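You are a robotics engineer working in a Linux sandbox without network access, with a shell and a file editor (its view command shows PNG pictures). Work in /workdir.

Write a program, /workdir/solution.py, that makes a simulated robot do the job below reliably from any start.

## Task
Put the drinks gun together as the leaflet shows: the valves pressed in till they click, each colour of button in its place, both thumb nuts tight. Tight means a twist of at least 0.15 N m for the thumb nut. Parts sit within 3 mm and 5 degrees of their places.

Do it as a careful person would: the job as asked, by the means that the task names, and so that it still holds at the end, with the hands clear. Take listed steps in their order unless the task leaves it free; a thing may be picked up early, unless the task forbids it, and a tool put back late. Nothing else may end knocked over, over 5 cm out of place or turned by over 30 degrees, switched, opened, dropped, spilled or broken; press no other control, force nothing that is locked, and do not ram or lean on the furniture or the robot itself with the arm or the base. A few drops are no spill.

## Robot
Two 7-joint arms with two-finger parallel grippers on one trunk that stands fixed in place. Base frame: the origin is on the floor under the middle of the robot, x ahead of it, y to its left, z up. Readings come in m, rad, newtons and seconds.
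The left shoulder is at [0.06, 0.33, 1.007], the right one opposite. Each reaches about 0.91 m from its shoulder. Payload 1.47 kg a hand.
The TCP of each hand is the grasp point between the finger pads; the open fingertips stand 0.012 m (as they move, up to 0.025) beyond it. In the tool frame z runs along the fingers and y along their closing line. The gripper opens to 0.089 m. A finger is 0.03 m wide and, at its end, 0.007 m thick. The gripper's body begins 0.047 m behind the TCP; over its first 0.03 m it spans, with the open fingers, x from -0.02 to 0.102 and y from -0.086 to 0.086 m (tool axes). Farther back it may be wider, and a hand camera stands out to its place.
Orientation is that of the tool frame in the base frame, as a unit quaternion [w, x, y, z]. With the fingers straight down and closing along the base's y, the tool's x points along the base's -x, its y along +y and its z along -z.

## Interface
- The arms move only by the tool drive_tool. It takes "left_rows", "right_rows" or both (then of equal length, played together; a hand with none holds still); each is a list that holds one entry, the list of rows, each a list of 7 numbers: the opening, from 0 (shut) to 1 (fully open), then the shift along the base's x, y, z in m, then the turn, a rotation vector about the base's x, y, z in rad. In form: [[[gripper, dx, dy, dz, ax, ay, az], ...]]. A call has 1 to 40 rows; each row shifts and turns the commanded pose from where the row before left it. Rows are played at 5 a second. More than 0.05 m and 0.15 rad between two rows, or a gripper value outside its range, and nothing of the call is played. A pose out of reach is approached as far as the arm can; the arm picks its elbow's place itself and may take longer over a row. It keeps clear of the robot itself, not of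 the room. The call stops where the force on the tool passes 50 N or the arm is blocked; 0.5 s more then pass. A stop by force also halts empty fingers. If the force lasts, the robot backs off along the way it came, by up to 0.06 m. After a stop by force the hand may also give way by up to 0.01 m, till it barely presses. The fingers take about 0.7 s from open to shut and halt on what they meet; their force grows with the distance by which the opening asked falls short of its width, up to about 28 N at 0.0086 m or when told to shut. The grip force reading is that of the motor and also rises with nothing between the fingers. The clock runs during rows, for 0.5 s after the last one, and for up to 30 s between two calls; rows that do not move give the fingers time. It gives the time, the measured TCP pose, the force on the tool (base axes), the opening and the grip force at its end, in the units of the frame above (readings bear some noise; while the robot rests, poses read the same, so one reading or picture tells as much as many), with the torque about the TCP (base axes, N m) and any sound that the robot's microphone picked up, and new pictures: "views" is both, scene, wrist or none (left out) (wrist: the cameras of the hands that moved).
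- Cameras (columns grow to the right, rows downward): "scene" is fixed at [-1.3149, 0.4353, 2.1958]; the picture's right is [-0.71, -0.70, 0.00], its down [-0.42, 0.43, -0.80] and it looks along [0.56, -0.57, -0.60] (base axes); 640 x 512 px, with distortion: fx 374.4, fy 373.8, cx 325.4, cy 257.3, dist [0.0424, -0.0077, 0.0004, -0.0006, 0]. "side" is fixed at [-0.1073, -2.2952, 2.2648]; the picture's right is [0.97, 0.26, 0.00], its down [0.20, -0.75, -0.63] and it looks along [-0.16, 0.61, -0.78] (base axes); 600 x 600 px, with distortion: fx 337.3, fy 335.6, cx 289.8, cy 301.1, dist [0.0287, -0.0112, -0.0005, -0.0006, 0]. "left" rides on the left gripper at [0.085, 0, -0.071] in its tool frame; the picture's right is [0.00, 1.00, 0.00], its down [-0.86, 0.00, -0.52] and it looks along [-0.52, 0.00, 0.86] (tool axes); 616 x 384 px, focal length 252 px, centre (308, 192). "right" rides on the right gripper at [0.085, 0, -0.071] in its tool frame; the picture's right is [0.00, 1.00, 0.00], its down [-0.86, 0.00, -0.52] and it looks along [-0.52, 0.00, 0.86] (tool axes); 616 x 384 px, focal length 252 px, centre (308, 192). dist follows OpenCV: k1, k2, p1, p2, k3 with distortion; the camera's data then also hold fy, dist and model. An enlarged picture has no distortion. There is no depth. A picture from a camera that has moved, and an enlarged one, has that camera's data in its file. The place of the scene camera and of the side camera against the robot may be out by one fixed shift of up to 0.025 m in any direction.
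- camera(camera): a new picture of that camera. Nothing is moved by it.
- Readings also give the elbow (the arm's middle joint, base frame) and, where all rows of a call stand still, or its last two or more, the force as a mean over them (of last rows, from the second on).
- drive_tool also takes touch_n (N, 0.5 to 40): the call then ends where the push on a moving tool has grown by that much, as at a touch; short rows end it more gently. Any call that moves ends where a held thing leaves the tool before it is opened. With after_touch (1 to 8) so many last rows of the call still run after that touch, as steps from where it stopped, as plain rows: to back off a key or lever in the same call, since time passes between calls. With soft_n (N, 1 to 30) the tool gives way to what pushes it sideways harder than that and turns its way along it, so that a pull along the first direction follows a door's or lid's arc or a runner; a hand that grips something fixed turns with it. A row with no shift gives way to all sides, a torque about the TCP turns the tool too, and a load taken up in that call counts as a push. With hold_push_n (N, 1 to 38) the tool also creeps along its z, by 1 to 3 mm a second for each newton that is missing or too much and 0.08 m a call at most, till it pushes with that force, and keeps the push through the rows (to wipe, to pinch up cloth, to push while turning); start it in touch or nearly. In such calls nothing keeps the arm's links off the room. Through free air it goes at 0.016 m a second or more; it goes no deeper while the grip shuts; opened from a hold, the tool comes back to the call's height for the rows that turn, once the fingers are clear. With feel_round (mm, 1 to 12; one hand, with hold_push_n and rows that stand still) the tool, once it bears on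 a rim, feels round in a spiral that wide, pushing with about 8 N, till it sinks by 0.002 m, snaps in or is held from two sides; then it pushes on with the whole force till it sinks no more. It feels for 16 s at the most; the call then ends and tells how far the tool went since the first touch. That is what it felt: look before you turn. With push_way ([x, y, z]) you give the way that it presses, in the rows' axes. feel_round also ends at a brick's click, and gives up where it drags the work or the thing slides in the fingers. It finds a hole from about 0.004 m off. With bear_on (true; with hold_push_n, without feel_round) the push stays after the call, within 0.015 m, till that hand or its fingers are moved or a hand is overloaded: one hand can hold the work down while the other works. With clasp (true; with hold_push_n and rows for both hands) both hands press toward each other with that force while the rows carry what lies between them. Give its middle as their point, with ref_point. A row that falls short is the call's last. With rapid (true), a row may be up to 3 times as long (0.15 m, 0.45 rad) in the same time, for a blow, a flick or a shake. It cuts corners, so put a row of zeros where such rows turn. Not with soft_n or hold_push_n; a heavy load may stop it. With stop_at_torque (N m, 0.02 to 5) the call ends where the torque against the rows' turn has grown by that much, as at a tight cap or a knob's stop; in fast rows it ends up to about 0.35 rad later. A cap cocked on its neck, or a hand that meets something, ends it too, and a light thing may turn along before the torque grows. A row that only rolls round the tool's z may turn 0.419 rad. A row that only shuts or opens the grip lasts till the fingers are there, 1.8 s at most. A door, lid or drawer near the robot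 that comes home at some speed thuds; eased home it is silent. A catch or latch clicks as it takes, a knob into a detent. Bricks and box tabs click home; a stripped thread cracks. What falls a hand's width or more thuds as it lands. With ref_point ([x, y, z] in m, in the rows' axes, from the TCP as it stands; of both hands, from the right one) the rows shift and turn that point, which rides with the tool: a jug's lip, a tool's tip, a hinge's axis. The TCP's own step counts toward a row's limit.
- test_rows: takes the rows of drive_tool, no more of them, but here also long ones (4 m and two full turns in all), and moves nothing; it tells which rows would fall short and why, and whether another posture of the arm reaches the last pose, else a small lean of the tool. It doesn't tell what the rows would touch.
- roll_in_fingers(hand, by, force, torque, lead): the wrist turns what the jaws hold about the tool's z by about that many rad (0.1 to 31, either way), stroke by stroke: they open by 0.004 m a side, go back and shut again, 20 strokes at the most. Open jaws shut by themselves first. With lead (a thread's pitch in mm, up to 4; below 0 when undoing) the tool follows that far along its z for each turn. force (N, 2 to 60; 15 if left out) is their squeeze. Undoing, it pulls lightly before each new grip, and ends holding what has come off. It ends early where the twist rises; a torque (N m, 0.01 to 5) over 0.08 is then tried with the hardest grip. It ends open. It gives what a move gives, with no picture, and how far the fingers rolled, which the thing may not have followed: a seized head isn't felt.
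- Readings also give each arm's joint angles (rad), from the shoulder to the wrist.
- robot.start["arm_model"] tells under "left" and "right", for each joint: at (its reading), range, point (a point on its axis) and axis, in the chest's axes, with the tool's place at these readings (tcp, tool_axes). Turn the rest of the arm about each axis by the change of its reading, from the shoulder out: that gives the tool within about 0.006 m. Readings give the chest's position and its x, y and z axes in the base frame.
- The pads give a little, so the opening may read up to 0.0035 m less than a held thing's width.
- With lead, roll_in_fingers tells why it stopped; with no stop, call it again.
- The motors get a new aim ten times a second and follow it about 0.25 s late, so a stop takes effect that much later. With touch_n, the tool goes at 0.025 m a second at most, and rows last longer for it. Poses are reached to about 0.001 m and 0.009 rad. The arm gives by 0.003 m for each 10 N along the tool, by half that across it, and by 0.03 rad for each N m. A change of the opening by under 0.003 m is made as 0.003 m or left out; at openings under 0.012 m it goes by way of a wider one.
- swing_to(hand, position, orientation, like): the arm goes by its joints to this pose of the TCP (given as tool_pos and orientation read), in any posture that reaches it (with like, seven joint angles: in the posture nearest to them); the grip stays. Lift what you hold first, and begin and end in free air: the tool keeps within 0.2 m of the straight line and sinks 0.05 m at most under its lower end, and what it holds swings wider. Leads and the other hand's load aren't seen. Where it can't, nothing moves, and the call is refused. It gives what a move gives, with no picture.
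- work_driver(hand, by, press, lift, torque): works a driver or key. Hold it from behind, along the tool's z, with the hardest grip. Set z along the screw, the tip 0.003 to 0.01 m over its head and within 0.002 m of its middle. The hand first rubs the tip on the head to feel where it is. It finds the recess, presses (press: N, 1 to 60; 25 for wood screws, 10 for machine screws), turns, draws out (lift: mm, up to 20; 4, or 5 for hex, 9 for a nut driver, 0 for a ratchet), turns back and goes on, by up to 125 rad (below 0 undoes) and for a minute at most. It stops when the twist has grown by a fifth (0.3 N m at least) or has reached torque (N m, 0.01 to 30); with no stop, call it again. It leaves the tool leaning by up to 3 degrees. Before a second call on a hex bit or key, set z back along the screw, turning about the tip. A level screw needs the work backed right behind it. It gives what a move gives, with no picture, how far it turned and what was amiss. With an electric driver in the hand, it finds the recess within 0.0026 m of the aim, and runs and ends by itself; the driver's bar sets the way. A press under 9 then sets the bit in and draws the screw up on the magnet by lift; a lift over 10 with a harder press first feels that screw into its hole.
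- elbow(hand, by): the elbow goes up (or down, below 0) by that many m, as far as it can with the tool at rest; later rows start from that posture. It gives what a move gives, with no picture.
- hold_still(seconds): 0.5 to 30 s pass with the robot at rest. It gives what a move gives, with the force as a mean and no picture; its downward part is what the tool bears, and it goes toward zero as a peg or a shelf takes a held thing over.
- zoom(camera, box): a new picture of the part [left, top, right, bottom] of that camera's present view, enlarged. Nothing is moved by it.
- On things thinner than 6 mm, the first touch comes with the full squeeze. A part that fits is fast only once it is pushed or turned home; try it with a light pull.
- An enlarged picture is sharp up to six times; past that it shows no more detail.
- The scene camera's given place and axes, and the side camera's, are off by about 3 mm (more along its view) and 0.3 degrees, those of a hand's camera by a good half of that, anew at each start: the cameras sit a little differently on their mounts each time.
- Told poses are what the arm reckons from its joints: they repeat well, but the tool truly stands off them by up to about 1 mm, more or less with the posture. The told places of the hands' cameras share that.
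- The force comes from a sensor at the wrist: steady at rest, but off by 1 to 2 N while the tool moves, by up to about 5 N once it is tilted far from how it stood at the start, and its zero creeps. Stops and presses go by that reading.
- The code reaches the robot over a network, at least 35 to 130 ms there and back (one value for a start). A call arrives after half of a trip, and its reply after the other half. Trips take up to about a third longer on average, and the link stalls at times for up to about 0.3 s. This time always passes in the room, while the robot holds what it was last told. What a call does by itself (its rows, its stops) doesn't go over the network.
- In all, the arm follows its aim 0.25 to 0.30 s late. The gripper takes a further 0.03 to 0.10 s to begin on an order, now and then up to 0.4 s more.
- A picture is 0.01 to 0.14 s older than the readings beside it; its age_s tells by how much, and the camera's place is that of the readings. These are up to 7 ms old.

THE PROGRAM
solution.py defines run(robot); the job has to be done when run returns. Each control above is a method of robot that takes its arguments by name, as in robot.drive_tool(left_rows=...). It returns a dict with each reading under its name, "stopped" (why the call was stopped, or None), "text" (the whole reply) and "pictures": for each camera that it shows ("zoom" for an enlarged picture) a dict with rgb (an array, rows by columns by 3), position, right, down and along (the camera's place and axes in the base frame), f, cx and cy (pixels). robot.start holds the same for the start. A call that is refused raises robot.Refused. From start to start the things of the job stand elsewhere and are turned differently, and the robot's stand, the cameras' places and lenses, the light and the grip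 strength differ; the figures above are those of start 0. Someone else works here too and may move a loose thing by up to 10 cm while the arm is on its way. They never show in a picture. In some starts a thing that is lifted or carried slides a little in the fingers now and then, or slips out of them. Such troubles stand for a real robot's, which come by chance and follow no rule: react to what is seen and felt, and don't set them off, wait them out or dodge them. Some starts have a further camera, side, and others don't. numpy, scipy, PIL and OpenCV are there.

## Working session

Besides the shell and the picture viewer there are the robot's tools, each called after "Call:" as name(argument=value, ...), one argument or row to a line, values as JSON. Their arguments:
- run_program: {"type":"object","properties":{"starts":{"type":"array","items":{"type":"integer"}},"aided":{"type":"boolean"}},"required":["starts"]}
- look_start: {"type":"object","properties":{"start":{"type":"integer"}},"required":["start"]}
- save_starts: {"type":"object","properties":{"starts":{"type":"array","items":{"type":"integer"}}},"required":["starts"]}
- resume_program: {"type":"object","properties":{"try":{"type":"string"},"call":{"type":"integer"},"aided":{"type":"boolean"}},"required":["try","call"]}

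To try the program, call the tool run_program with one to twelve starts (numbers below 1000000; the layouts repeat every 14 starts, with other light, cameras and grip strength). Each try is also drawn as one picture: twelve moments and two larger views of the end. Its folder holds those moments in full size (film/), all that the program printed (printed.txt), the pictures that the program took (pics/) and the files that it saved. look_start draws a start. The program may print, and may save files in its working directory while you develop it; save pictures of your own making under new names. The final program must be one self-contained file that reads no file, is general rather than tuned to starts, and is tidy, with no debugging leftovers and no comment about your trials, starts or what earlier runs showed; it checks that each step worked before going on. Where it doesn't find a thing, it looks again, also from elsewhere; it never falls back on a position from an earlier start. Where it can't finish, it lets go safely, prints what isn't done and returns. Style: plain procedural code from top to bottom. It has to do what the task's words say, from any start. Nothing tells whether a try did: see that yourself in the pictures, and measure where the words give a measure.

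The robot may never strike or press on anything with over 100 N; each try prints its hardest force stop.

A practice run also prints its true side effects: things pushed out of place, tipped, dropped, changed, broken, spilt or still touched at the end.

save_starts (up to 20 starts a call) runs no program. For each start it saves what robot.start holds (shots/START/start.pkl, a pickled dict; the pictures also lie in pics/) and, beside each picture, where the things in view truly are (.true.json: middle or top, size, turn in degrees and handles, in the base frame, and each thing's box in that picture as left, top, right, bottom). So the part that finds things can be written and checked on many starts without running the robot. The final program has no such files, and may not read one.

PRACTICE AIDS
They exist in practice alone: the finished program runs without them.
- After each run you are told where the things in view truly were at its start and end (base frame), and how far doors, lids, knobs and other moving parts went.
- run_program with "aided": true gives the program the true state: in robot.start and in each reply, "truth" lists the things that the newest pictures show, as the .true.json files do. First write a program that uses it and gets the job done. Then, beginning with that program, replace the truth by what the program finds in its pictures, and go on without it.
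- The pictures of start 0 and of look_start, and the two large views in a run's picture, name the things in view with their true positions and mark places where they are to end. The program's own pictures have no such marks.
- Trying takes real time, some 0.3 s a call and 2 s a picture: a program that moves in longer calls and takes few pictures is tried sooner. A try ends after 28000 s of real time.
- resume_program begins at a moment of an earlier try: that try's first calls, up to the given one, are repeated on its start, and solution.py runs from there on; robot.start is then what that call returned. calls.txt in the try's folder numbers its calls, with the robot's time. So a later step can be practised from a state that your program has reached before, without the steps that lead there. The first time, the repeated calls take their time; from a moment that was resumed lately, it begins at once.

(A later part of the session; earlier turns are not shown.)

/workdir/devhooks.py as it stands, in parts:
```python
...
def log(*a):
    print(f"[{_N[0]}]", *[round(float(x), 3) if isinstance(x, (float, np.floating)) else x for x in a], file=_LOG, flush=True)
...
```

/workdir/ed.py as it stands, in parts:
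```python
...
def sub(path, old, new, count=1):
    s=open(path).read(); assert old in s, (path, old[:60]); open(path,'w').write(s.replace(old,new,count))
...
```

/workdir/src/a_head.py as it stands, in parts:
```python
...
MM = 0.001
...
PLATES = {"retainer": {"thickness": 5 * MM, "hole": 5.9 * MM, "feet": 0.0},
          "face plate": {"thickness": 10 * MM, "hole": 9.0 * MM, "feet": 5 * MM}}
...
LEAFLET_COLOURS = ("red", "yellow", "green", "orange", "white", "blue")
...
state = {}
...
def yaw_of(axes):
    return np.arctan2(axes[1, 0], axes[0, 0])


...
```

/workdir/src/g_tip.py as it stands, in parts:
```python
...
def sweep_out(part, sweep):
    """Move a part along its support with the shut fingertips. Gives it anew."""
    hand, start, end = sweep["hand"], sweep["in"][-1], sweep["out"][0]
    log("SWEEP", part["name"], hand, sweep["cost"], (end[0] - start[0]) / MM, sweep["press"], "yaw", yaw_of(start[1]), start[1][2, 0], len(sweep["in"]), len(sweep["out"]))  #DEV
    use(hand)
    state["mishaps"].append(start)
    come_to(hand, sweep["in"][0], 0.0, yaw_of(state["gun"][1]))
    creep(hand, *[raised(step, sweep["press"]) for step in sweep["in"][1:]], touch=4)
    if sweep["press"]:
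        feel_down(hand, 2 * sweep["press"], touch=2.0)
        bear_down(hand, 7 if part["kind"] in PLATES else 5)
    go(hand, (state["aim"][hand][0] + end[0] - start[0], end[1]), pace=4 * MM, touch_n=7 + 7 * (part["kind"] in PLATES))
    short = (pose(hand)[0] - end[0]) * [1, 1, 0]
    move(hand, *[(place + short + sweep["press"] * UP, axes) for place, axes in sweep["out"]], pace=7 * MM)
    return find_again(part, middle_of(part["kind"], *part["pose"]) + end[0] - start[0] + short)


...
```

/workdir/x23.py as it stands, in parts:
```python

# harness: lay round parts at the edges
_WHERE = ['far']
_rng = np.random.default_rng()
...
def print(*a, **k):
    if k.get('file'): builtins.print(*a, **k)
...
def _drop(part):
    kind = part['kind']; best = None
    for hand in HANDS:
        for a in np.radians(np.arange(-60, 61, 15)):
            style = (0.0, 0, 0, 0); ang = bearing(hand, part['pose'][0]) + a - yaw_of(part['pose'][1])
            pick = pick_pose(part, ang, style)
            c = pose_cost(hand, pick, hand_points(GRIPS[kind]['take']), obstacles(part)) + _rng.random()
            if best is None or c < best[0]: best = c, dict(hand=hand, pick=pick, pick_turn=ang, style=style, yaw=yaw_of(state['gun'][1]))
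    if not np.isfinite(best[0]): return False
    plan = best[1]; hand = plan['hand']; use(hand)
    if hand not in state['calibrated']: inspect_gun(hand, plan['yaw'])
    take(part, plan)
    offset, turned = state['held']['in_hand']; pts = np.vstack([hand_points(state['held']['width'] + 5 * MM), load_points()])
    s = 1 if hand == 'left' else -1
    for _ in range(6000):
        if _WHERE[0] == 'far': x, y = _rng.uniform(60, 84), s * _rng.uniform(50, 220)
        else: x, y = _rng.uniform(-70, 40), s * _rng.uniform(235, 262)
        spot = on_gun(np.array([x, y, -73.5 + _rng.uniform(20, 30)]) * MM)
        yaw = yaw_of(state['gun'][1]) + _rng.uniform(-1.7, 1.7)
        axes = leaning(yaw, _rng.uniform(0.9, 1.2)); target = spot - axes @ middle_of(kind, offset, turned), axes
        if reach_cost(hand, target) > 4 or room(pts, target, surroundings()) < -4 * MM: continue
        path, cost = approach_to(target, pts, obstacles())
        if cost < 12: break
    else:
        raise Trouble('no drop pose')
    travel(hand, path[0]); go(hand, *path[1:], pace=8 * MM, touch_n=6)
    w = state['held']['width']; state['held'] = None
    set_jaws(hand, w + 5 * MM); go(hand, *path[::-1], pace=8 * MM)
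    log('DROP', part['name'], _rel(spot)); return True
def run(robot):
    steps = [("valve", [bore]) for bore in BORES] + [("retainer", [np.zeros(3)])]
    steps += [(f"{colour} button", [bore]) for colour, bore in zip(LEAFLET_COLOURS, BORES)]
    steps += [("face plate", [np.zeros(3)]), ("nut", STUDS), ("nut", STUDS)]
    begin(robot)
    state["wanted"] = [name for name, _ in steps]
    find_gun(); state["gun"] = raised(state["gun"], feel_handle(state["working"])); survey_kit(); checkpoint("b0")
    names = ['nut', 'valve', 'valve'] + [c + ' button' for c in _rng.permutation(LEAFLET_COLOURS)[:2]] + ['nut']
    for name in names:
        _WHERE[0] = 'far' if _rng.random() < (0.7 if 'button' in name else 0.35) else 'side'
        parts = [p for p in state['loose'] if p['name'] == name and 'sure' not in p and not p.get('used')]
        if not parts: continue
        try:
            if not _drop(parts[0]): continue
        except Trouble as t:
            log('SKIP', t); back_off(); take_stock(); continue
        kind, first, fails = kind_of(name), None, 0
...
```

```bash
cd /workdir && python3 - <<'EOF'
import re,glob,numpy as np
for f in sorted(glob.glob('runs/*/log.txt')):
    L=open(f).read().split('\n'); sw=None
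    for i,l in enumerate(L):
        if 'SWEEP' in l: sw=l
        if sw and re.search(r"touch_n': (7|14)}",l):
            g=lambda s:(np.array(re.search(r"t \S+ \[(.*?)\]",s)[1].split(),float), re.search(r"F (\[.*?\])",s)[1])
            a,b=g(L[i-1]),g(l)
            print(f[5:16],re.sub(r' +',' ',sw)[:75],'moved',np.round(b[0]-a[0],1),a[1],b[1],'STOP' if 'stopped' in l else ''); sw=None
EOF
```

```text
028_start5/ [307] SWEEP retainer left 24.024 [14.14 14.14 0. ] 0.003 yaw -0.785 0.296 2 moved [14.5 14.2 -0.3] [0.2, 0.2, 0.7] [0.3, 0.3, 0.0] 
028_start5/ [345] SWEEP retainer left 23.625 [ 6. 10.39 0. ] 0.003 yaw -0.524 0.296 2 2 moved [ 6.5 10.1 -0.4] [0.7, 0.3, 1.5] [-0.3, 0.3, 1.8] 
028_start5/ [357] SWEEP retainer left 29.831 [10. 17.32 0. ] 0.003 yaw -0.524 0.565 2 2 moved [10.7 17.9  0.4] [0.5, 0.6, 0.7] [0.3, 0.8, 0.2] 
028_start5/ [395] SWEEP retainer left 24.541 [14.14 14.14 0. ] 0.003 yaw -0.785 0.296 2 moved [13.9 14.2  0. ] [0.3, 0.6, 0.3] [0.1, 0.3, 0.3] 
028_start5/ [433] SWEEP retainer left 24.151 [14.14 14.14 0. ] 0.003 yaw -0.785 0.296 2 moved [13.8 13.9 -1. ] [1.1, 0.4, 1.7] [0.3, 0.8, 0.1] 
028_start5/ [471] SWEEP retainer left 23.626 [17.32 10. 0. ] 0.003 yaw -1.047 0.296 2 2 moved [17.4 10.   0.1] [0.2, 0.7, 0.6] [0.5, 0.6, 0.1] 
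028_start5/ [509] SWEEP retainer left 23.852 [10. 17.32 0. ] 0.003 yaw -0.524 0.296 2 2 moved [10.  17.7  0.7] [0.0, 0.6, 0.3] [-0.1, 0.4, 0.4] 
028_start5/ [547] SWEEP retainer left 24.208 [10. 17.32 0. ] 0.003 yaw -0.524 0.296 2 2 moved [ 9.9 16.4  0.2] [0.0, 0.7, 0.4] [0.0, 0.6, 0.3] 
031_start0/ [262] SWEEP face plate right 27.522 [-22.5 -38.97 0. ] 0.003 yaw -0.524 0.0 moved [-22.5 -37.6  -1. ] [-0.87, -0.7, 7.73] [1.3, 0.9, 5.6] 
031_start1/ [84] SWEEP retainer left 23.407 [-30. 51.96 0. ] 0.003 yaw 0.524 0.0 2 2 moved [-28.7  51.6   0. ] [0.15, -0.74, 5.65] [2.1, -1.5, 6.3] 
031_start1/ [159] SWEEP face plate left 24.061 [-22.5 -38.97 0. ] 0.003 yaw -0.524 0.56 moved [-20.5 -34.2  -0.3] [0.52, -0.73, 7.18] [1.6, 2.2, 7.6] 
031_start3/ [257] SWEEP face plate right 28.605 [ 22.5 -38.97 0. ] 0.003 yaw 0.524 0.29 moved [ 21.5 -36.5   0.5] [0.71, 0.2, 6.34] [-2.2, 1.4, 6.9] 
031_start4/ [84] SWEEP retainer left 39.044 [22.5 38.97 0. ] 0.003 yaw -0.524 0.296 2 2 moved [21.5 35.7  0.2] [-0.32, -0.34, 7.52] [-2.6, -1.3, 7.9] 
031_start4/ [112] SWEEP retainer left 23.922 [-22.5 38.97 0. ] 0.003 yaw 0.524 0.296 2  moved [-22.5  36.9   0. ] [-0.76, -0.06, 5.38] [0.7, -2.1, 5.3] 
031_start5/ [241] SWEEP retainer left 22.19 [ 0. 30. 0.] 0.003 yaw -0.0 0.0 2 2 moved [-1.1 30.1 -3.7] [0.55, -0.38, 3.53] [0.2, -0.1, -0.3] 
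031_start5/ [405] SWEEP retainer right 36.758 [-57.96 15.53 0. ] 0.003 yaw -0.262 0.565 moved [-56.5  13.6  -0.8] [-0.47, 0.26, 6.85] [2.3, -1.1, 6.8] 
031_start5/ [430] SWEEP retainer right 23.047 [ 0. 20. 0.] 0.003 yaw -0.0 0.565 2 2 moved [ 0.7 17.9 -2. ] [0.3, 0.42, 6.61] [-0.6, -2.5, 6.1] 
032_start13 [81] SWEEP retainer left 22.258 [-31.82 31.82 0. ] 0.003 yaw 0.785 0.0 2 2 moved [-31.7  31.1   0. ] [0.78, 0.63, 7.39] [1.6, -1.5, 7.6] 
032_start13 [157] SWEEP face plate left 23.072 [ 30. -51.96 0. ] 0.003 yaw 0.524 0.0 2  moved [ 29.5 -50.2   0. ] [-0.88, -0.04, 7.37] [-0.9, 1.8, 6.6] 
032_start3/ [151] SWEEP face plate right 23.152 [ 11.65 -43.47 0. ] 0.003 yaw 0.262 0.2 moved [ 10.9 -39.7   0.3] [-0.1, 0.81, 6.79] [-1.0, 3.5, 6.7] 
032_start4/ [72] SWEEP retainer right 24.442 [-22.5 38.97 0. ] 0.003 yaw 0.524 0.565 2  moved [-21.5  35.1  -0.1] [0.89, 0.87, 6.27] [1.6, -3.0, 7.2] 
032_start5/ [244] SWEEP face plate right 32.193 [-11.65 -43.47 0. ] 0.003 yaw 1.309 0.5 moved [-12.6 -41.1   0.2] [0.06, 0.18, 6.36] [0.9, 1.6, 6.3] 
032_start5/ [269] SWEEP face plate right 26.845 [10.39 -6. 0. ] 0.003 yaw 1.047 0.296 2 moved [ 9.4 -5.4  0. ] [-0.22, -0.58, 6.82] [-3.4, -0.5, 7.8] 
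032_start9/ [238] SWEEP face plate right 26.459 [-11.59 -3.11 0. ] 0.003 yaw 0.262 0.29 moved [-10.6  -3.2  -0.1] [0.84, -0.11, 7.36] [3.2, 0.3, 6.8] 
035_start1/ [161] SWEEP orange button left 22.116 [14.14 14.14 0. ] 0.003 yaw 0.0 0.0 2 moved [14.5 14.8 -0.2] [-0.1, 0.0, 0.7] [-0.2, 0.1, 0.6] 
035_start1/ [173] SWEEP orange button left 21.616 [14.14 14.14 0. ] 0.003 yaw -0.262 0. moved [14.8 14.4  0.2] [0.2, -0.1, 0.3] [-0.1, -0.2, -0.2] 
035_start1/ [185] SWEEP orange button left 21.447 [17.32 10. 0. ] 0.003 yaw -0.524 0.0  moved [17.5 10.2  0.2] [-0.2, -0.1, 0.6] [0.0, -0.1, 0.0] 
035_start1/ [197] SWEEP orange button left 21.531 [17.32 10. 0. ] 0.003 yaw -0.785 0.0  moved [17.4 10.9  0.3] [0.2, -0.1, 0.4] [0.3, -0.2, -0.1] 
035_start1/ [209] SWEEP orange button left 21.736 [17.32 10. 0. ] 0.003 yaw 0.262 0.0 2 moved [17.3 10.1  0.2] [0.1, 0.0, 0.2] [-0.1, 0.0, -0.1] 
035_start1/ [221] SWEEP orange button left 22.009 [8.49 8.49 0. ] 0.003 yaw -1.047 0.0  moved [8.7 9.2 0.1] [-0.2, -0.1, 0.5] [0.0, -0.1, 0.0] 
035_start1/ [233] SWEEP orange button left 21.433 [8.49 8.49 0. ] 0.003 yaw 0.0 0.0 2 2 moved [8.6 8.5 0.1] [0.0, 0.2, 0.6] [-0.1, 0.1, 0.7] 
035_start1/ [245] SWEEP orange button left 22.049 [8.49 8.49 0. ] 0.003 yaw -1.833 0.0  moved [8.2 9.5 0.1] [-0.2, -0.2, 0.3] [0.0, -0.1, 0.0] 
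035_start1/ [415] SWEEP yellow button right 28.265 [ -6. -10.39 0. ] 0.003 yaw 0.0 0.56 moved [ -6.4 -10.9   0. ] [0.7, -0.2, -0.5] [0.7, 0.0, -1.0] 
035_start1/ [427] SWEEP yellow button right 25.654 [ -3.11 -11.59 0. ] 0.003 yaw 1.571  moved [ -3.4 -11.9   0.3] [0.6, 0.1, -0.9] [0.8, 0.0, -1.2] 
035_start13 [785] SWEEP nut left 22.633 [22.5 38.97 0. ] 0.003 yaw 0.785 0.0 2 2 moved [22.7 38.6 -0.5] [0.9, -0.1, -0.1] [0.5, 0.4, -0.4] 
035_start6/ [166] SWEEP valve left 26.059 [-43.47 11.65 0. ] 0.003 yaw -1.309 0.296 2 2 moved [-43.1  12.4   0.1] [0.5, 0.1, -0.1] [0.2, 0.0, -0.2] 
035_start6/ [204] SWEEP valve left 26.363 [-43.47 11.65 0. ] 0.003 yaw -1.571 0.296 2 2 moved [-43.4  11.7  -0.2] [0.3, -0.2, 0.3] [0.0, 0.0, -0.2] 
035_start6/ [242] SWEEP valve left 26.589 [-43.47 11.65 0. ] 0.003 yaw -1.571 0.296 2 2 moved [-43.3  11.9  -0.2] [0.5, -0.4, -0.2] [0.8, -0.3, -0.3] 
035_start6/ [280] SWEEP valve left 28.07 [-43.47 11.65 0. ] 0.003 yaw -1.833 0.296 2 2 moved [-42.7  11.7  -0.3] [0.5, -0.2, -0.1] [0.4, -0.2, 0.0] 
035_start6/ [412] SWEEP red button left 22.935 [-20. 0. 0.] 0.003 yaw -1.047 0.0 2 2 moved [-20.2   0.6   0.4] [0.3, 0.3, 0.7] [0.8, 0.3, -0.3] 
035_start6/ [424] SWEEP red button left 22.738 [-11.59 3.11 0. ] 0.003 yaw -1.309 0.0 2 moved [-12.3   3.4   0.3] [0.5, 0.5, 0.4] [0.9, -0.2, -0.2] 
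035_start6/ [436] SWEEP red button left 22.772 [-11.59 3.11 0. ] 0.003 yaw -1.571 0.0 2 moved [-12.1   2.5   0.3] [0.2, 0.4, 0.0] [0.5, 0.4, -0.2] 
035_start6/ [448] SWEEP red button left 22.459 [-11.59 3.11 0. ] 0.003 yaw -1.047 0.0 2 moved [-12.3   3.1   0.1] [0.8, 0.2, 0.2] [0.5, 0.2, 0.0] 
037_start61 [36] SWEEP blue button right 67.887 [-11.65 -43.47 0. ] 0.003 yaw -0.301 0. moved [-13.1 -43.3  -1. ] [-0.5, 0.8, 2.7] [-0.6, 1.0, 0.8] 
039_start61 [36] SWEEP blue button right 35.928 [ -7.76 -28.98 0. ] 0.003 yaw -0.563 0. moved [ -9.3 -29.2  -4.3] [-1.13, 0.75, 7.31] [-0.9, 1.2, 0.9] 
039_start61 [140] SWEEP blue button right 36.421 [ 43.47 -11.65 0. ] 0.003 yaw 0.785 0. moved [ 40.9 -11.2   0. ] [-0.27, -0.5, 7.03] [-2.3, 0.6, 7.4] 
040_start64 [219] SWEEP retainer left 21.9 [ 5.18 19.32 0. ] 0.003 yaw -0.262 0.296 2 2 moved [ 4.3 16.3  0.1] [-0.77, -0.44, 6.37] [-1.3, -2.6, 6.9] 
046_start10 [176] SWEEP valve left 25.521 [ 5.18 19.32 0. ] 0.003 yaw -0.262 0.565 2 2 moved [0.1 1.2 0.1] [1.99, 0.56, 5.46] [0.7, 0.6, 1.6] STOP
046_start10 [189] SWEEP valve left 25.587 [ 0. 20. 0.] 0.003 yaw -0.0 0.565 2 2 moved [-1.  20.9 -1.6] [1.7, 1.08, 2.16] [0.9, 0.9, 0.1] 
046_start10 [231] SWEEP valve left 26.101 [10. 17.32 0. ] 0.003 yaw -0.524 0.565 2 2 moved [ 9.9 17.4  0.1] [0.62, 0.07, 0.7] [0.2, -0.1, 0.2] 
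046_start10 [244] SWEEP valve left 27.054 [-3.11 11.59 0. ] 0.003 yaw 0.262 0.565 2 2 moved [-4.7  9.4  0.2] [2.03, 2.01, 1.56] [0.2, 0.5, 2.7] 
046_start10 [512] SWEEP blue button left 25.939 [12.99 -7.5 0. ] 0.0 yaw -0.524 0.783 2 moved [11.8 -7.3  0.5] [2.1, 0.2, 0.1] [1.2, 0.8, 2.5] 
046_start6/ [531] SWEEP blue button right 25.424 [ 3.11 -11.59 0. ] 0.003 yaw 0.262 0.5 moved [  2.9 -10.3  -0.2] [1.0, 1.0, 4.86] [-0.7, 2.0, 5.8] 
047_start13 [163] SWEEP valve left 34.822 [ 23.33 -23.33 0. ] 0.0 yaw 0.785 0.565 2 2 moved [ 23.3 -23.9  -0.2] [0.2, -0.1, 0.0] [-0.1, 0.3, 0.6] 
047_start2/ [293] SWEEP green button left 25.8 [19.32 -5.18 0. ] 0.003 yaw -0.262 0.565 moved [18.8 -4.2 -0.3] [-0.65, 0.04, 4.26] [-2.3, 0.4, 4.4] 
047_start2/ [417] SWEEP blue button right 44.735 [ -7.76 -28.98 0. ] 0.003 yaw 1.309 0. moved [ -8.6 -27.9  -3. ] [0.39, -0.43, 4.62] [-0.4, -0.5, 0.6] 
047_start2/ [457] SWEEP blue button right 51.882 [ -7.76 -28.98 0. ] 0.003 yaw 1.309 0. moved [ -9.3 -27.7  -3.8] [-0.69, -0.44, 6.36] [-0.4, 0.1, 0.5] 
047_start2/ [568] SWEEP blue button right 38.184 [-22.5 -38.97 0. ] 0.003 yaw 1.047 0.5 moved [-23.5 -37.8  -3.9] [-0.6, -0.63, 5.93] [0.3, -0.2, 1.4] 
047_start2/ [703] SWEEP blue button right 29.663 [-31.82 -31.82 0. ] 0.003 yaw -0.785 0 moved [-33.9 -32.5  -3.7] [0.57, -0.64, 5.83] [0.5, -0.5, 1.2] 
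047_start7/ [316] SWEEP valve left 21.753 [11.59 3.11 0. ] 0.003 yaw -1.309 0.0 2 2 moved [1.8 0.1 0.3] [-1.67, -0.02, 4.47] [-2.2, 0.4, 3.9] STOP
047_start7/ [330] SWEEP valve left 21.603 [11.59 3.11 0. ] 0.003 yaw -1.309 0.0 2 2 moved [0.6 0.3 0.1] [-0.46, -0.14, 5.14] [-0.6, 0.8, 0.9] STOP
047_start7/ [344] SWEEP valve left 22.256 [11.59 3.11 0. ] 0.003 yaw 1.833 0.0 2 2 moved [ 0.7  0.4 -0.1] [1.99, -0.19, 4.73] [-0.8, 0.6, 1.0] STOP
047_start7/ [358] SWEEP valve left 22.272 [12. 0. 0.] 0.003 yaw -1.571 0.0 2 2 moved [3.  0.3 0.6] [-1.11, 0.34, 3.65] [-0.6, 0.1, 0.0] STOP
047_start7/ [372] SWEEP valve left 22.168 [12. 0. 0.] 0.003 yaw -1.571 0.0 2 2 moved [ 0.2 -0.2  0.1] [1.36, -0.08, 4.48] [-0.2, 0.5, 0.8] STOP
047_start7/ [386] SWEEP valve left 22.399 [12. 0. 0.] 0.003 yaw 1.571 0.0 2 2 moved [ 1.1 -0.6  0.4] [-0.74, -0.27, 4.99] [-0.7, 0.1, 0.0] STOP
047_start7/ [400] SWEEP valve left 22.47 [11.59 3.11 0. ] 0.003 yaw -1.309 0.296 2 2 moved [10.4  3.4 -0.3] [-0.92, -0.73, 2.63] [-3.9, -0.2, 3.8] 
050_start94 [1202] SWEEP valve left 35.894 [ 0. -12. 0.] 0.003 yaw -1.571 0.565 2 2 moved [ -1.  -11.3  -5. ] [-0.05, 0.41, 6.41] [0.1, 0.4, 1.9] 
050_start94 [1229] SWEEP valve left 33.727 [ 6. -10.39 0. ] 0.003 yaw -1.047 0.783 2 2 moved [  5.8 -10.8  -1.3] [-2.27, 1.08, 8.1] [-1.0, 0.2, 5.9] 
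051_start94 [225] SWEEP valve left 35.985 [ 0. -12. 0.] 0.003 yaw -1.571 0.565 2 2 moved [ -1.7 -12.2  -4.9] [-0.19, -0.37, 6.39] [-0.4, 0.0, 1.7] 
051_start94 [253] SWEEP valve left 36.061 [ 0. -12. 0.] 0.003 yaw -1.571 0.783 2 2 moved [ -1.2 -12.6  -3.3] [-1.17, 0.97, 7.61] [0.1, -0.3, 4.7] 
051_start94 [266] SWEEP valve left 32.16 [12. 0. 0.] 0.003 yaw -1.571 0.565 2 2 moved [1.4 0.  0.2] [0.35, 0.12, 5.58] [-0.3, 0.0, 2.7] STOP
```

```bash
cd /workdir && python3 - <<'EOF'
from ed import sub
sub('src/g_tip.py','''pace=4 * MM, touch_n=7 + 7 * (part["kind"] in PLATES))''','''pace=4 * MM, touch_n=14)''')
s=open('x23.py').read()
s=s.replace("""        if _WHERE[0] == 'far': x, y = _rng.uniform(60, 84), s * _rng.uniform(50, 220)
        else: x, y = _rng.uniform(-70, 40), s * _rng.uniform(235, 262)
""","""        x, y = _rng.uniform(-45, 45), s * _rng.uniform(48, 70)
""").replace("_rng.uniform(20, 30)","_rng.uniform(22, 40)").replace("yaw_of(state['gun'][1]) + _rng.uniform(-1.7, 1.7)","yaw_of(state['gun'][1]) - s * _rng.uniform(0.0, 1.7)").replace("at the edges","between the stand and the plates")
s=s.replace("""names = ['nut', 'valve', 'valve'] + [c + ' button' for c in _rng.permutation(LEAFLET_COLOURS)[:2]] + ['nut']""","""names = list(_rng.permutation(['nut', 'valve', 'valve'] + [c + ' button' for c in _rng.permutation(LEAFLET_COLOURS)[:2]]))""").replace("    for name in names:","    for name in map(str, names):")
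open('x26.py','w').write(s)
EOF
python3 build.py x26.py
```

```text
(no output)
```

Call:
run_program(
  starts=[1,4,8,10],
  aided=true,
)

```text
start 1: the program ran to its end; ended at 1567 s after 847 calls; force stops 0; side effects: none; picture: runs/052_start1/film.png
truly, at the start (base frame, m): red button middle [0.705, -0.169, 0.738], turned -97.0 degrees; yellow button middle [0.527, -0.107, 0.738], turned -92.0 degrees; green button middle [0.517, -0.002, 0.738], turned -107.0 degrees; orange button middle [0.578, -0.195, 0.738], turned -115.0 degrees; white button middle [0.619, -0.088, 0.738], turned -60.0 degrees; blue button middle [0.564, -0.144, 0.738], turned -98.0 degrees; retainer plate middle [0.688, 0.116, 0.744], turned -80.0 degrees; face plate middle [0.734, -0.084, 0.747], turned -90.0 degrees; valve cartridge middle [0.542, 0.187, 0.749], turned -97.0 degrees; valve cartridge middle [0.537, 0.145, 0.749], turned -97.0 degrees; valve cartridge middle [0.532, 0.104, 0.749], turned -97.0 degrees; valve cartridge middle [0.583, 0.182, 0.749], turned -97.0 degrees; valve cartridge middle [0.579, 0.141, 0.749], turned -97.0 degrees; valve cartridge middle [0.574, 0.099, 0.749], turned -97.0 degrees; thumb nut middle [0.791, 0.103, 0.741], turned -96.0 degrees; thumb nut middle [0.78, -0.159, 0.741], turned -109.0 degrees
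truly, at the end (base frame, m): red button middle [0.705, -0.169, 0.738], turned -97.0 degrees; yellow button middle [0.527, -0.107, 0.738], turned -92.0 degrees; green button middle [0.517, -0.002, 0.738], turned -107.0 degrees; orange button middle [0.578, -0.195, 0.738], turned -115.0 degrees; white button middle [0.756, -0.062, 0.739], turned -58.0 degrees; blue button middle [0.646, -0.16, 0.738], turned -44.0 degrees; retainer plate middle [0.677, 0.122, 0.744], turned -80.0 degrees; face plate middle [0.733, -0.089, 0.747], turned -91.0 degrees; valve cartridge middle [0.542, 0.187, 0.749], turned -97.0 degrees; valve cartridge middle [0.532, 0.104, 0.749], turned -97.0 degrees; valve cartridge middle [0.583, 0.182, 0.749], turned -97.0 degrees; valve cartridge middle [0.52, -0.186, 0.745], turned 93.0 degrees; valve cartridge middle [0.574, 0.099, 0.749], turned -97.0 degrees; thumb nut middle [0.793, 0.104, 0.741], turned -95.0 degrees; thumb nut middle [0.78, -0.159, 0.741], turned -109.0 degrees; shipping label middle [0.698, 0.355, 0.805], turned -90.0 degrees
OK blue button [ -2. -60. -65.] [-0.7  0.7 -0.1] 1
FAILED valve (array([ -4., -53., -66.]), array([-1. ,  0.1, -0. ])) no hand has the room and the reach to take it and put it in 447
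OK valve [ -2.  67. -66.] [-1.  0.  0.] 1
FAILED white button None it is nowhere to be seen 843

start 4: the program ran to its end; ended at 1052 s after 644 calls; force stops 0; side effects: none; picture: runs/052_start4/film.png
truly, at the start (base frame, m): red button middle [0.675, -0.129, 0.738], turned -101.0 degrees; yellow button middle [0.591, -0.173, 0.738], turned -111.0 degrees; green button middle [0.683, -0.07, 0.738], turned -80.0 degrees; orange button middle [0.526, -0.086, 0.738], turned -100.0 degrees; white button middle [0.625, -0.057, 0.738], turned -117.0 degrees; blue button middle [0.655, -0.174, 0.738], turned -74.0 degrees; retainer plate middle [0.755, 0.132, 0.744], turned -87.0 degrees; face plate middle [0.782, -0.103, 0.747], turned -74.0 degrees; valve cartridge middle [0.592, 0.214, 0.749], turned -85.0 degrees; valve cartridge middle [0.595, 0.172, 0.749], turned -85.0 degrees; valve cartridge middle [0.598, 0.13, 0.749], turned -85.0 degrees; valve cartridge middle [0.633, 0.217, 0.749], turned -85.0 degrees; valve cartridge middle [0.637, 0.175, 0.749], turned -85.0 degrees; valve cartridge middle [0.64, 0.133, 0.749], turned -85.0 degrees; thumb nut middle [0.748, 0.214, 0.741], turned -94.0 degrees; thumb nut middle [0.77, -0.194, 0.741], turned -82.0 degrees
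truly, at the end (base frame, m): red button middle [0.675, -0.129, 0.738], turned -101.0 degrees; yellow button middle [0.591, -0.173, 0.738], turned -111.0 degrees; green button middle [0.683, -0.07, 0.738], turned -80.0 degrees; orange button middle [0.526, -0.086, 0.738], turned -100.0 degrees; white button middle [0.52, 0.114, 0.738], turned -85.0 degrees; blue button middle [0.518, -0.181, 0.738], turned -87.0 degrees; retainer plate middle [0.755, 0.132, 0.744], turned -87.0 degrees; face plate middle [0.782, -0.103, 0.747], turned -74.0 degrees; valve cartridge middle [0.592, 0.214, 0.749], turned -85.0 degrees; valve cartridge middle [0.522, 0.192, 0.745], turned -87.0 degrees; valve cartridge middle [0.598, 0.13, 0.749], turned -85.0 degrees; valve cartridge middle [0.633, 0.217, 0.749], turned -85.0 degrees; valve cartridge middle [0.637, 0.175, 0.749], turned -85.0 degrees; valve cartridge middle [0.595, -0.109, 0.745], turned 177.0 degrees; thumb nut middle [0.748, 0.214, 0.741], turned -94.0 degrees; thumb nut middle [0.77, -0.194, 0.741], turned -82.0 degrees
OK white button [ 29.  64. -65.] [-1.   0.1 -0.1] 0
OK valve [ 21.  75. -66.] [-0.9  0.4  0. ] 1
OK blue button [ 28. -77. -65.] [-0.  0. -1.] 0
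OK valve [ 10.  80. -58.] [-0.   0.7  0.7] 0

start 8: the program ran to its end; ended at 856 s after 501 calls; force stops 0; side effects: none; picture: runs/052_start8/film.png
truly, at the start (base frame, m): red button middle [0.689, -0.184, 0.738], turned -68.0 degrees; yellow button middle [0.543, -0.092, 0.738], turned -108.0 degrees; green button middle [0.668, -0.146, 0.738], turned -92.0 degrees; orange button middle [0.607, -0.175, 0.738], turned -98.0 degrees; white button middle [0.631, -0.053, 0.738], turned -95.0 degrees; blue button middle [0.641, -0.102, 0.738], turned -97.0 degrees; retainer plate middle [0.761, 0.114, 0.744], turned -78.0 degrees; face plate middle [0.778, -0.088, 0.747], turned -74.0 degrees; valve cartridge middle [0.577, 0.226, 0.749], turned -75.0 degrees; valve cartridge middle [0.588, 0.185, 0.749], turned -75.0 degrees; valve cartridge middle [0.599, 0.145, 0.749], turned -75.0 degrees; valve cartridge middle [0.618, 0.237, 0.749], turned -75.0 degrees; valve cartridge middle [0.629, 0.196, 0.749], turned -75.0 degrees; valve cartridge middle [0.64, 0.156, 0.749], turned -75.0 degrees; thumb nut middle [0.711, 0.193, 0.741], turned -101.0 degrees; thumb nut middle [0.729, -0.162, 0.741], turned -92.0 degrees
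truly, at the end (base frame, m): red button middle [0.689, -0.184, 0.738], turned -68.0 degrees; yellow button middle [0.519, 0.114, 0.738], turned 96.0 degrees; green button middle [0.668, -0.146, 0.738], turned -92.0 degrees; orange button middle [0.607, -0.175, 0.738], turned -98.0 degrees; white button middle [0.546, -0.087, 0.738], turned -114.0 degrees; blue button middle [0.641, -0.102, 0.738], turned -97.0 degrees; retainer plate middle [0.76, 0.12, 0.744], turned -86.0 degrees; face plate middle [0.778, -0.088, 0.747], turned -74.0 degrees; valve cartridge middle [0.54, 0.25, 0.749], turned -78.0 degrees; valve cartridge middle [0.744, 0.189, 0.745], turned -47.0 degrees; valve cartridge middle [0.555, 0.17, 0.751], turned -78.0 degrees; valve cartridge middle [0.582, 0.259, 0.749], turned -77.0 degrees; valve cartridge middle [0.591, 0.218, 0.749], turned -77.0 degrees; valve cartridge middle [0.743, 0.054, 0.741], turned 150.0 degrees; thumb nut middle [0.772, 0.051, 0.746], turned -152.0 degrees; thumb nut middle [0.729, -0.162, 0.741], turned -92.0 degrees
FAILED nut (array([ 16.,  36., -57.]), array([ 0.5, -0.9, -0. ])) no hand has the room and the reach to take it and put it in 69
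FAILED valve (array([-22.,  34., -61.]), array([-0.3,  1. ,  0. ])) no hand has the room and the reach to take it and put it in 146
OK valve [ 15.  60. -58.] [0. 0. 1.] 0
OK yellow button [-95.  87. -64.] [ 0.8 -0.6 -0.1] 0
OK white button [-45.  51. -65.] [ 0. -0. -1.] 1

start 10: the program ran to its end; ended at 1308 s after 784 calls; force stops 0; side effects: none; picture: runs/052_start10/film.png
truly, at the start (base frame, m): red button middle [0.636, -0.136, 0.738], turned -111.0 degrees; yellow button middle [0.51, -0.053, 0.738], turned -83.0 degrees; green button middle [0.602, -0.043, 0.738], turned -57.0 degrees; orange button middle [0.529, -0.159, 0.738], turned -63.0 degrees; white button middle [0.644, -0.076, 0.738], turned -103.0 degrees; blue button middle [0.677, -0.201, 0.738], turned -90.0 degrees; retainer plate middle [0.774, 0.114, 0.744], turned -92.0 degrees; face plate middle [0.759, -0.088, 0.747], turned -101.0 degrees; valve cartridge middle [0.614, 0.178, 0.749], turned -82.0 degrees; valve cartridge middle [0.62, 0.137, 0.749], turned -82.0 degrees; valve cartridge middle [0.626, 0.095, 0.749], turned -82.0 degrees; valve cartridge middle [0.656, 0.184, 0.749], turned -82.0 degrees; valve cartridge middle [0.662, 0.143, 0.749], turned -82.0 degrees; valve cartridge middle [0.668, 0.101, 0.749], turned -82.0 degrees; thumb nut middle [0.767, 0.243, 0.741], turned -88.0 degrees; thumb nut middle [0.723, -0.191, 0.741], turned -85.0 degrees
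truly, at the end (base frame, m): red button middle [0.595, -0.11, 0.738], turned 114.0 degrees; yellow button middle [0.51, -0.053, 0.738], turned -83.0 degrees; green button middle [0.602, -0.043, 0.738], turned -57.0 degrees; orange button middle [0.529, -0.159, 0.738], turned -63.0 degrees; white button middle [0.644, -0.076, 0.738], turned -103.0 degrees; blue button middle [0.594, -0.185, 0.738], turned -60.0 degrees; retainer plate middle [0.774, 0.114, 0.744], turned -93.0 degrees; face plate middle [0.753, -0.106, 0.747], turned -101.0 degrees; valve cartridge middle [0.614, 0.178, 0.749], turned -82.0 degrees; valve cartridge middle [0.545, 0.215, 0.745], turned -34.0 degrees; valve cartridge middle [0.626, 0.095, 0.749], turned -82.0 degrees; valve cartridge middle [0.656, 0.184, 0.749], turned -82.0 degrees; valve cartridge middle [0.521, 0.166, 0.745], turned -46.0 degrees; valve cartridge middle [0.668, 0.101, 0.749], turned -82.0 degrees; thumb nut middle [0.767, 0.243, 0.741], turned -88.0 degrees; thumb nut middle [0.546, 0.09, 0.741], turned 89.0 degrees
OK nut [ -5. -45. -61.] [-0.1  0.7  0.7] 1
OK valve [-70.  59. -66.] [-0.8 -0.6 -0.1] 0
OK blue button [ 20. -68. -65.] [-0.4 -0.9 -0.1] 0
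OK red button [-14. -78. -65.] [-0. -0. -1.] 0
OK valve [-34.  57. -66.] [-1.   0.3  0. ] 0
```

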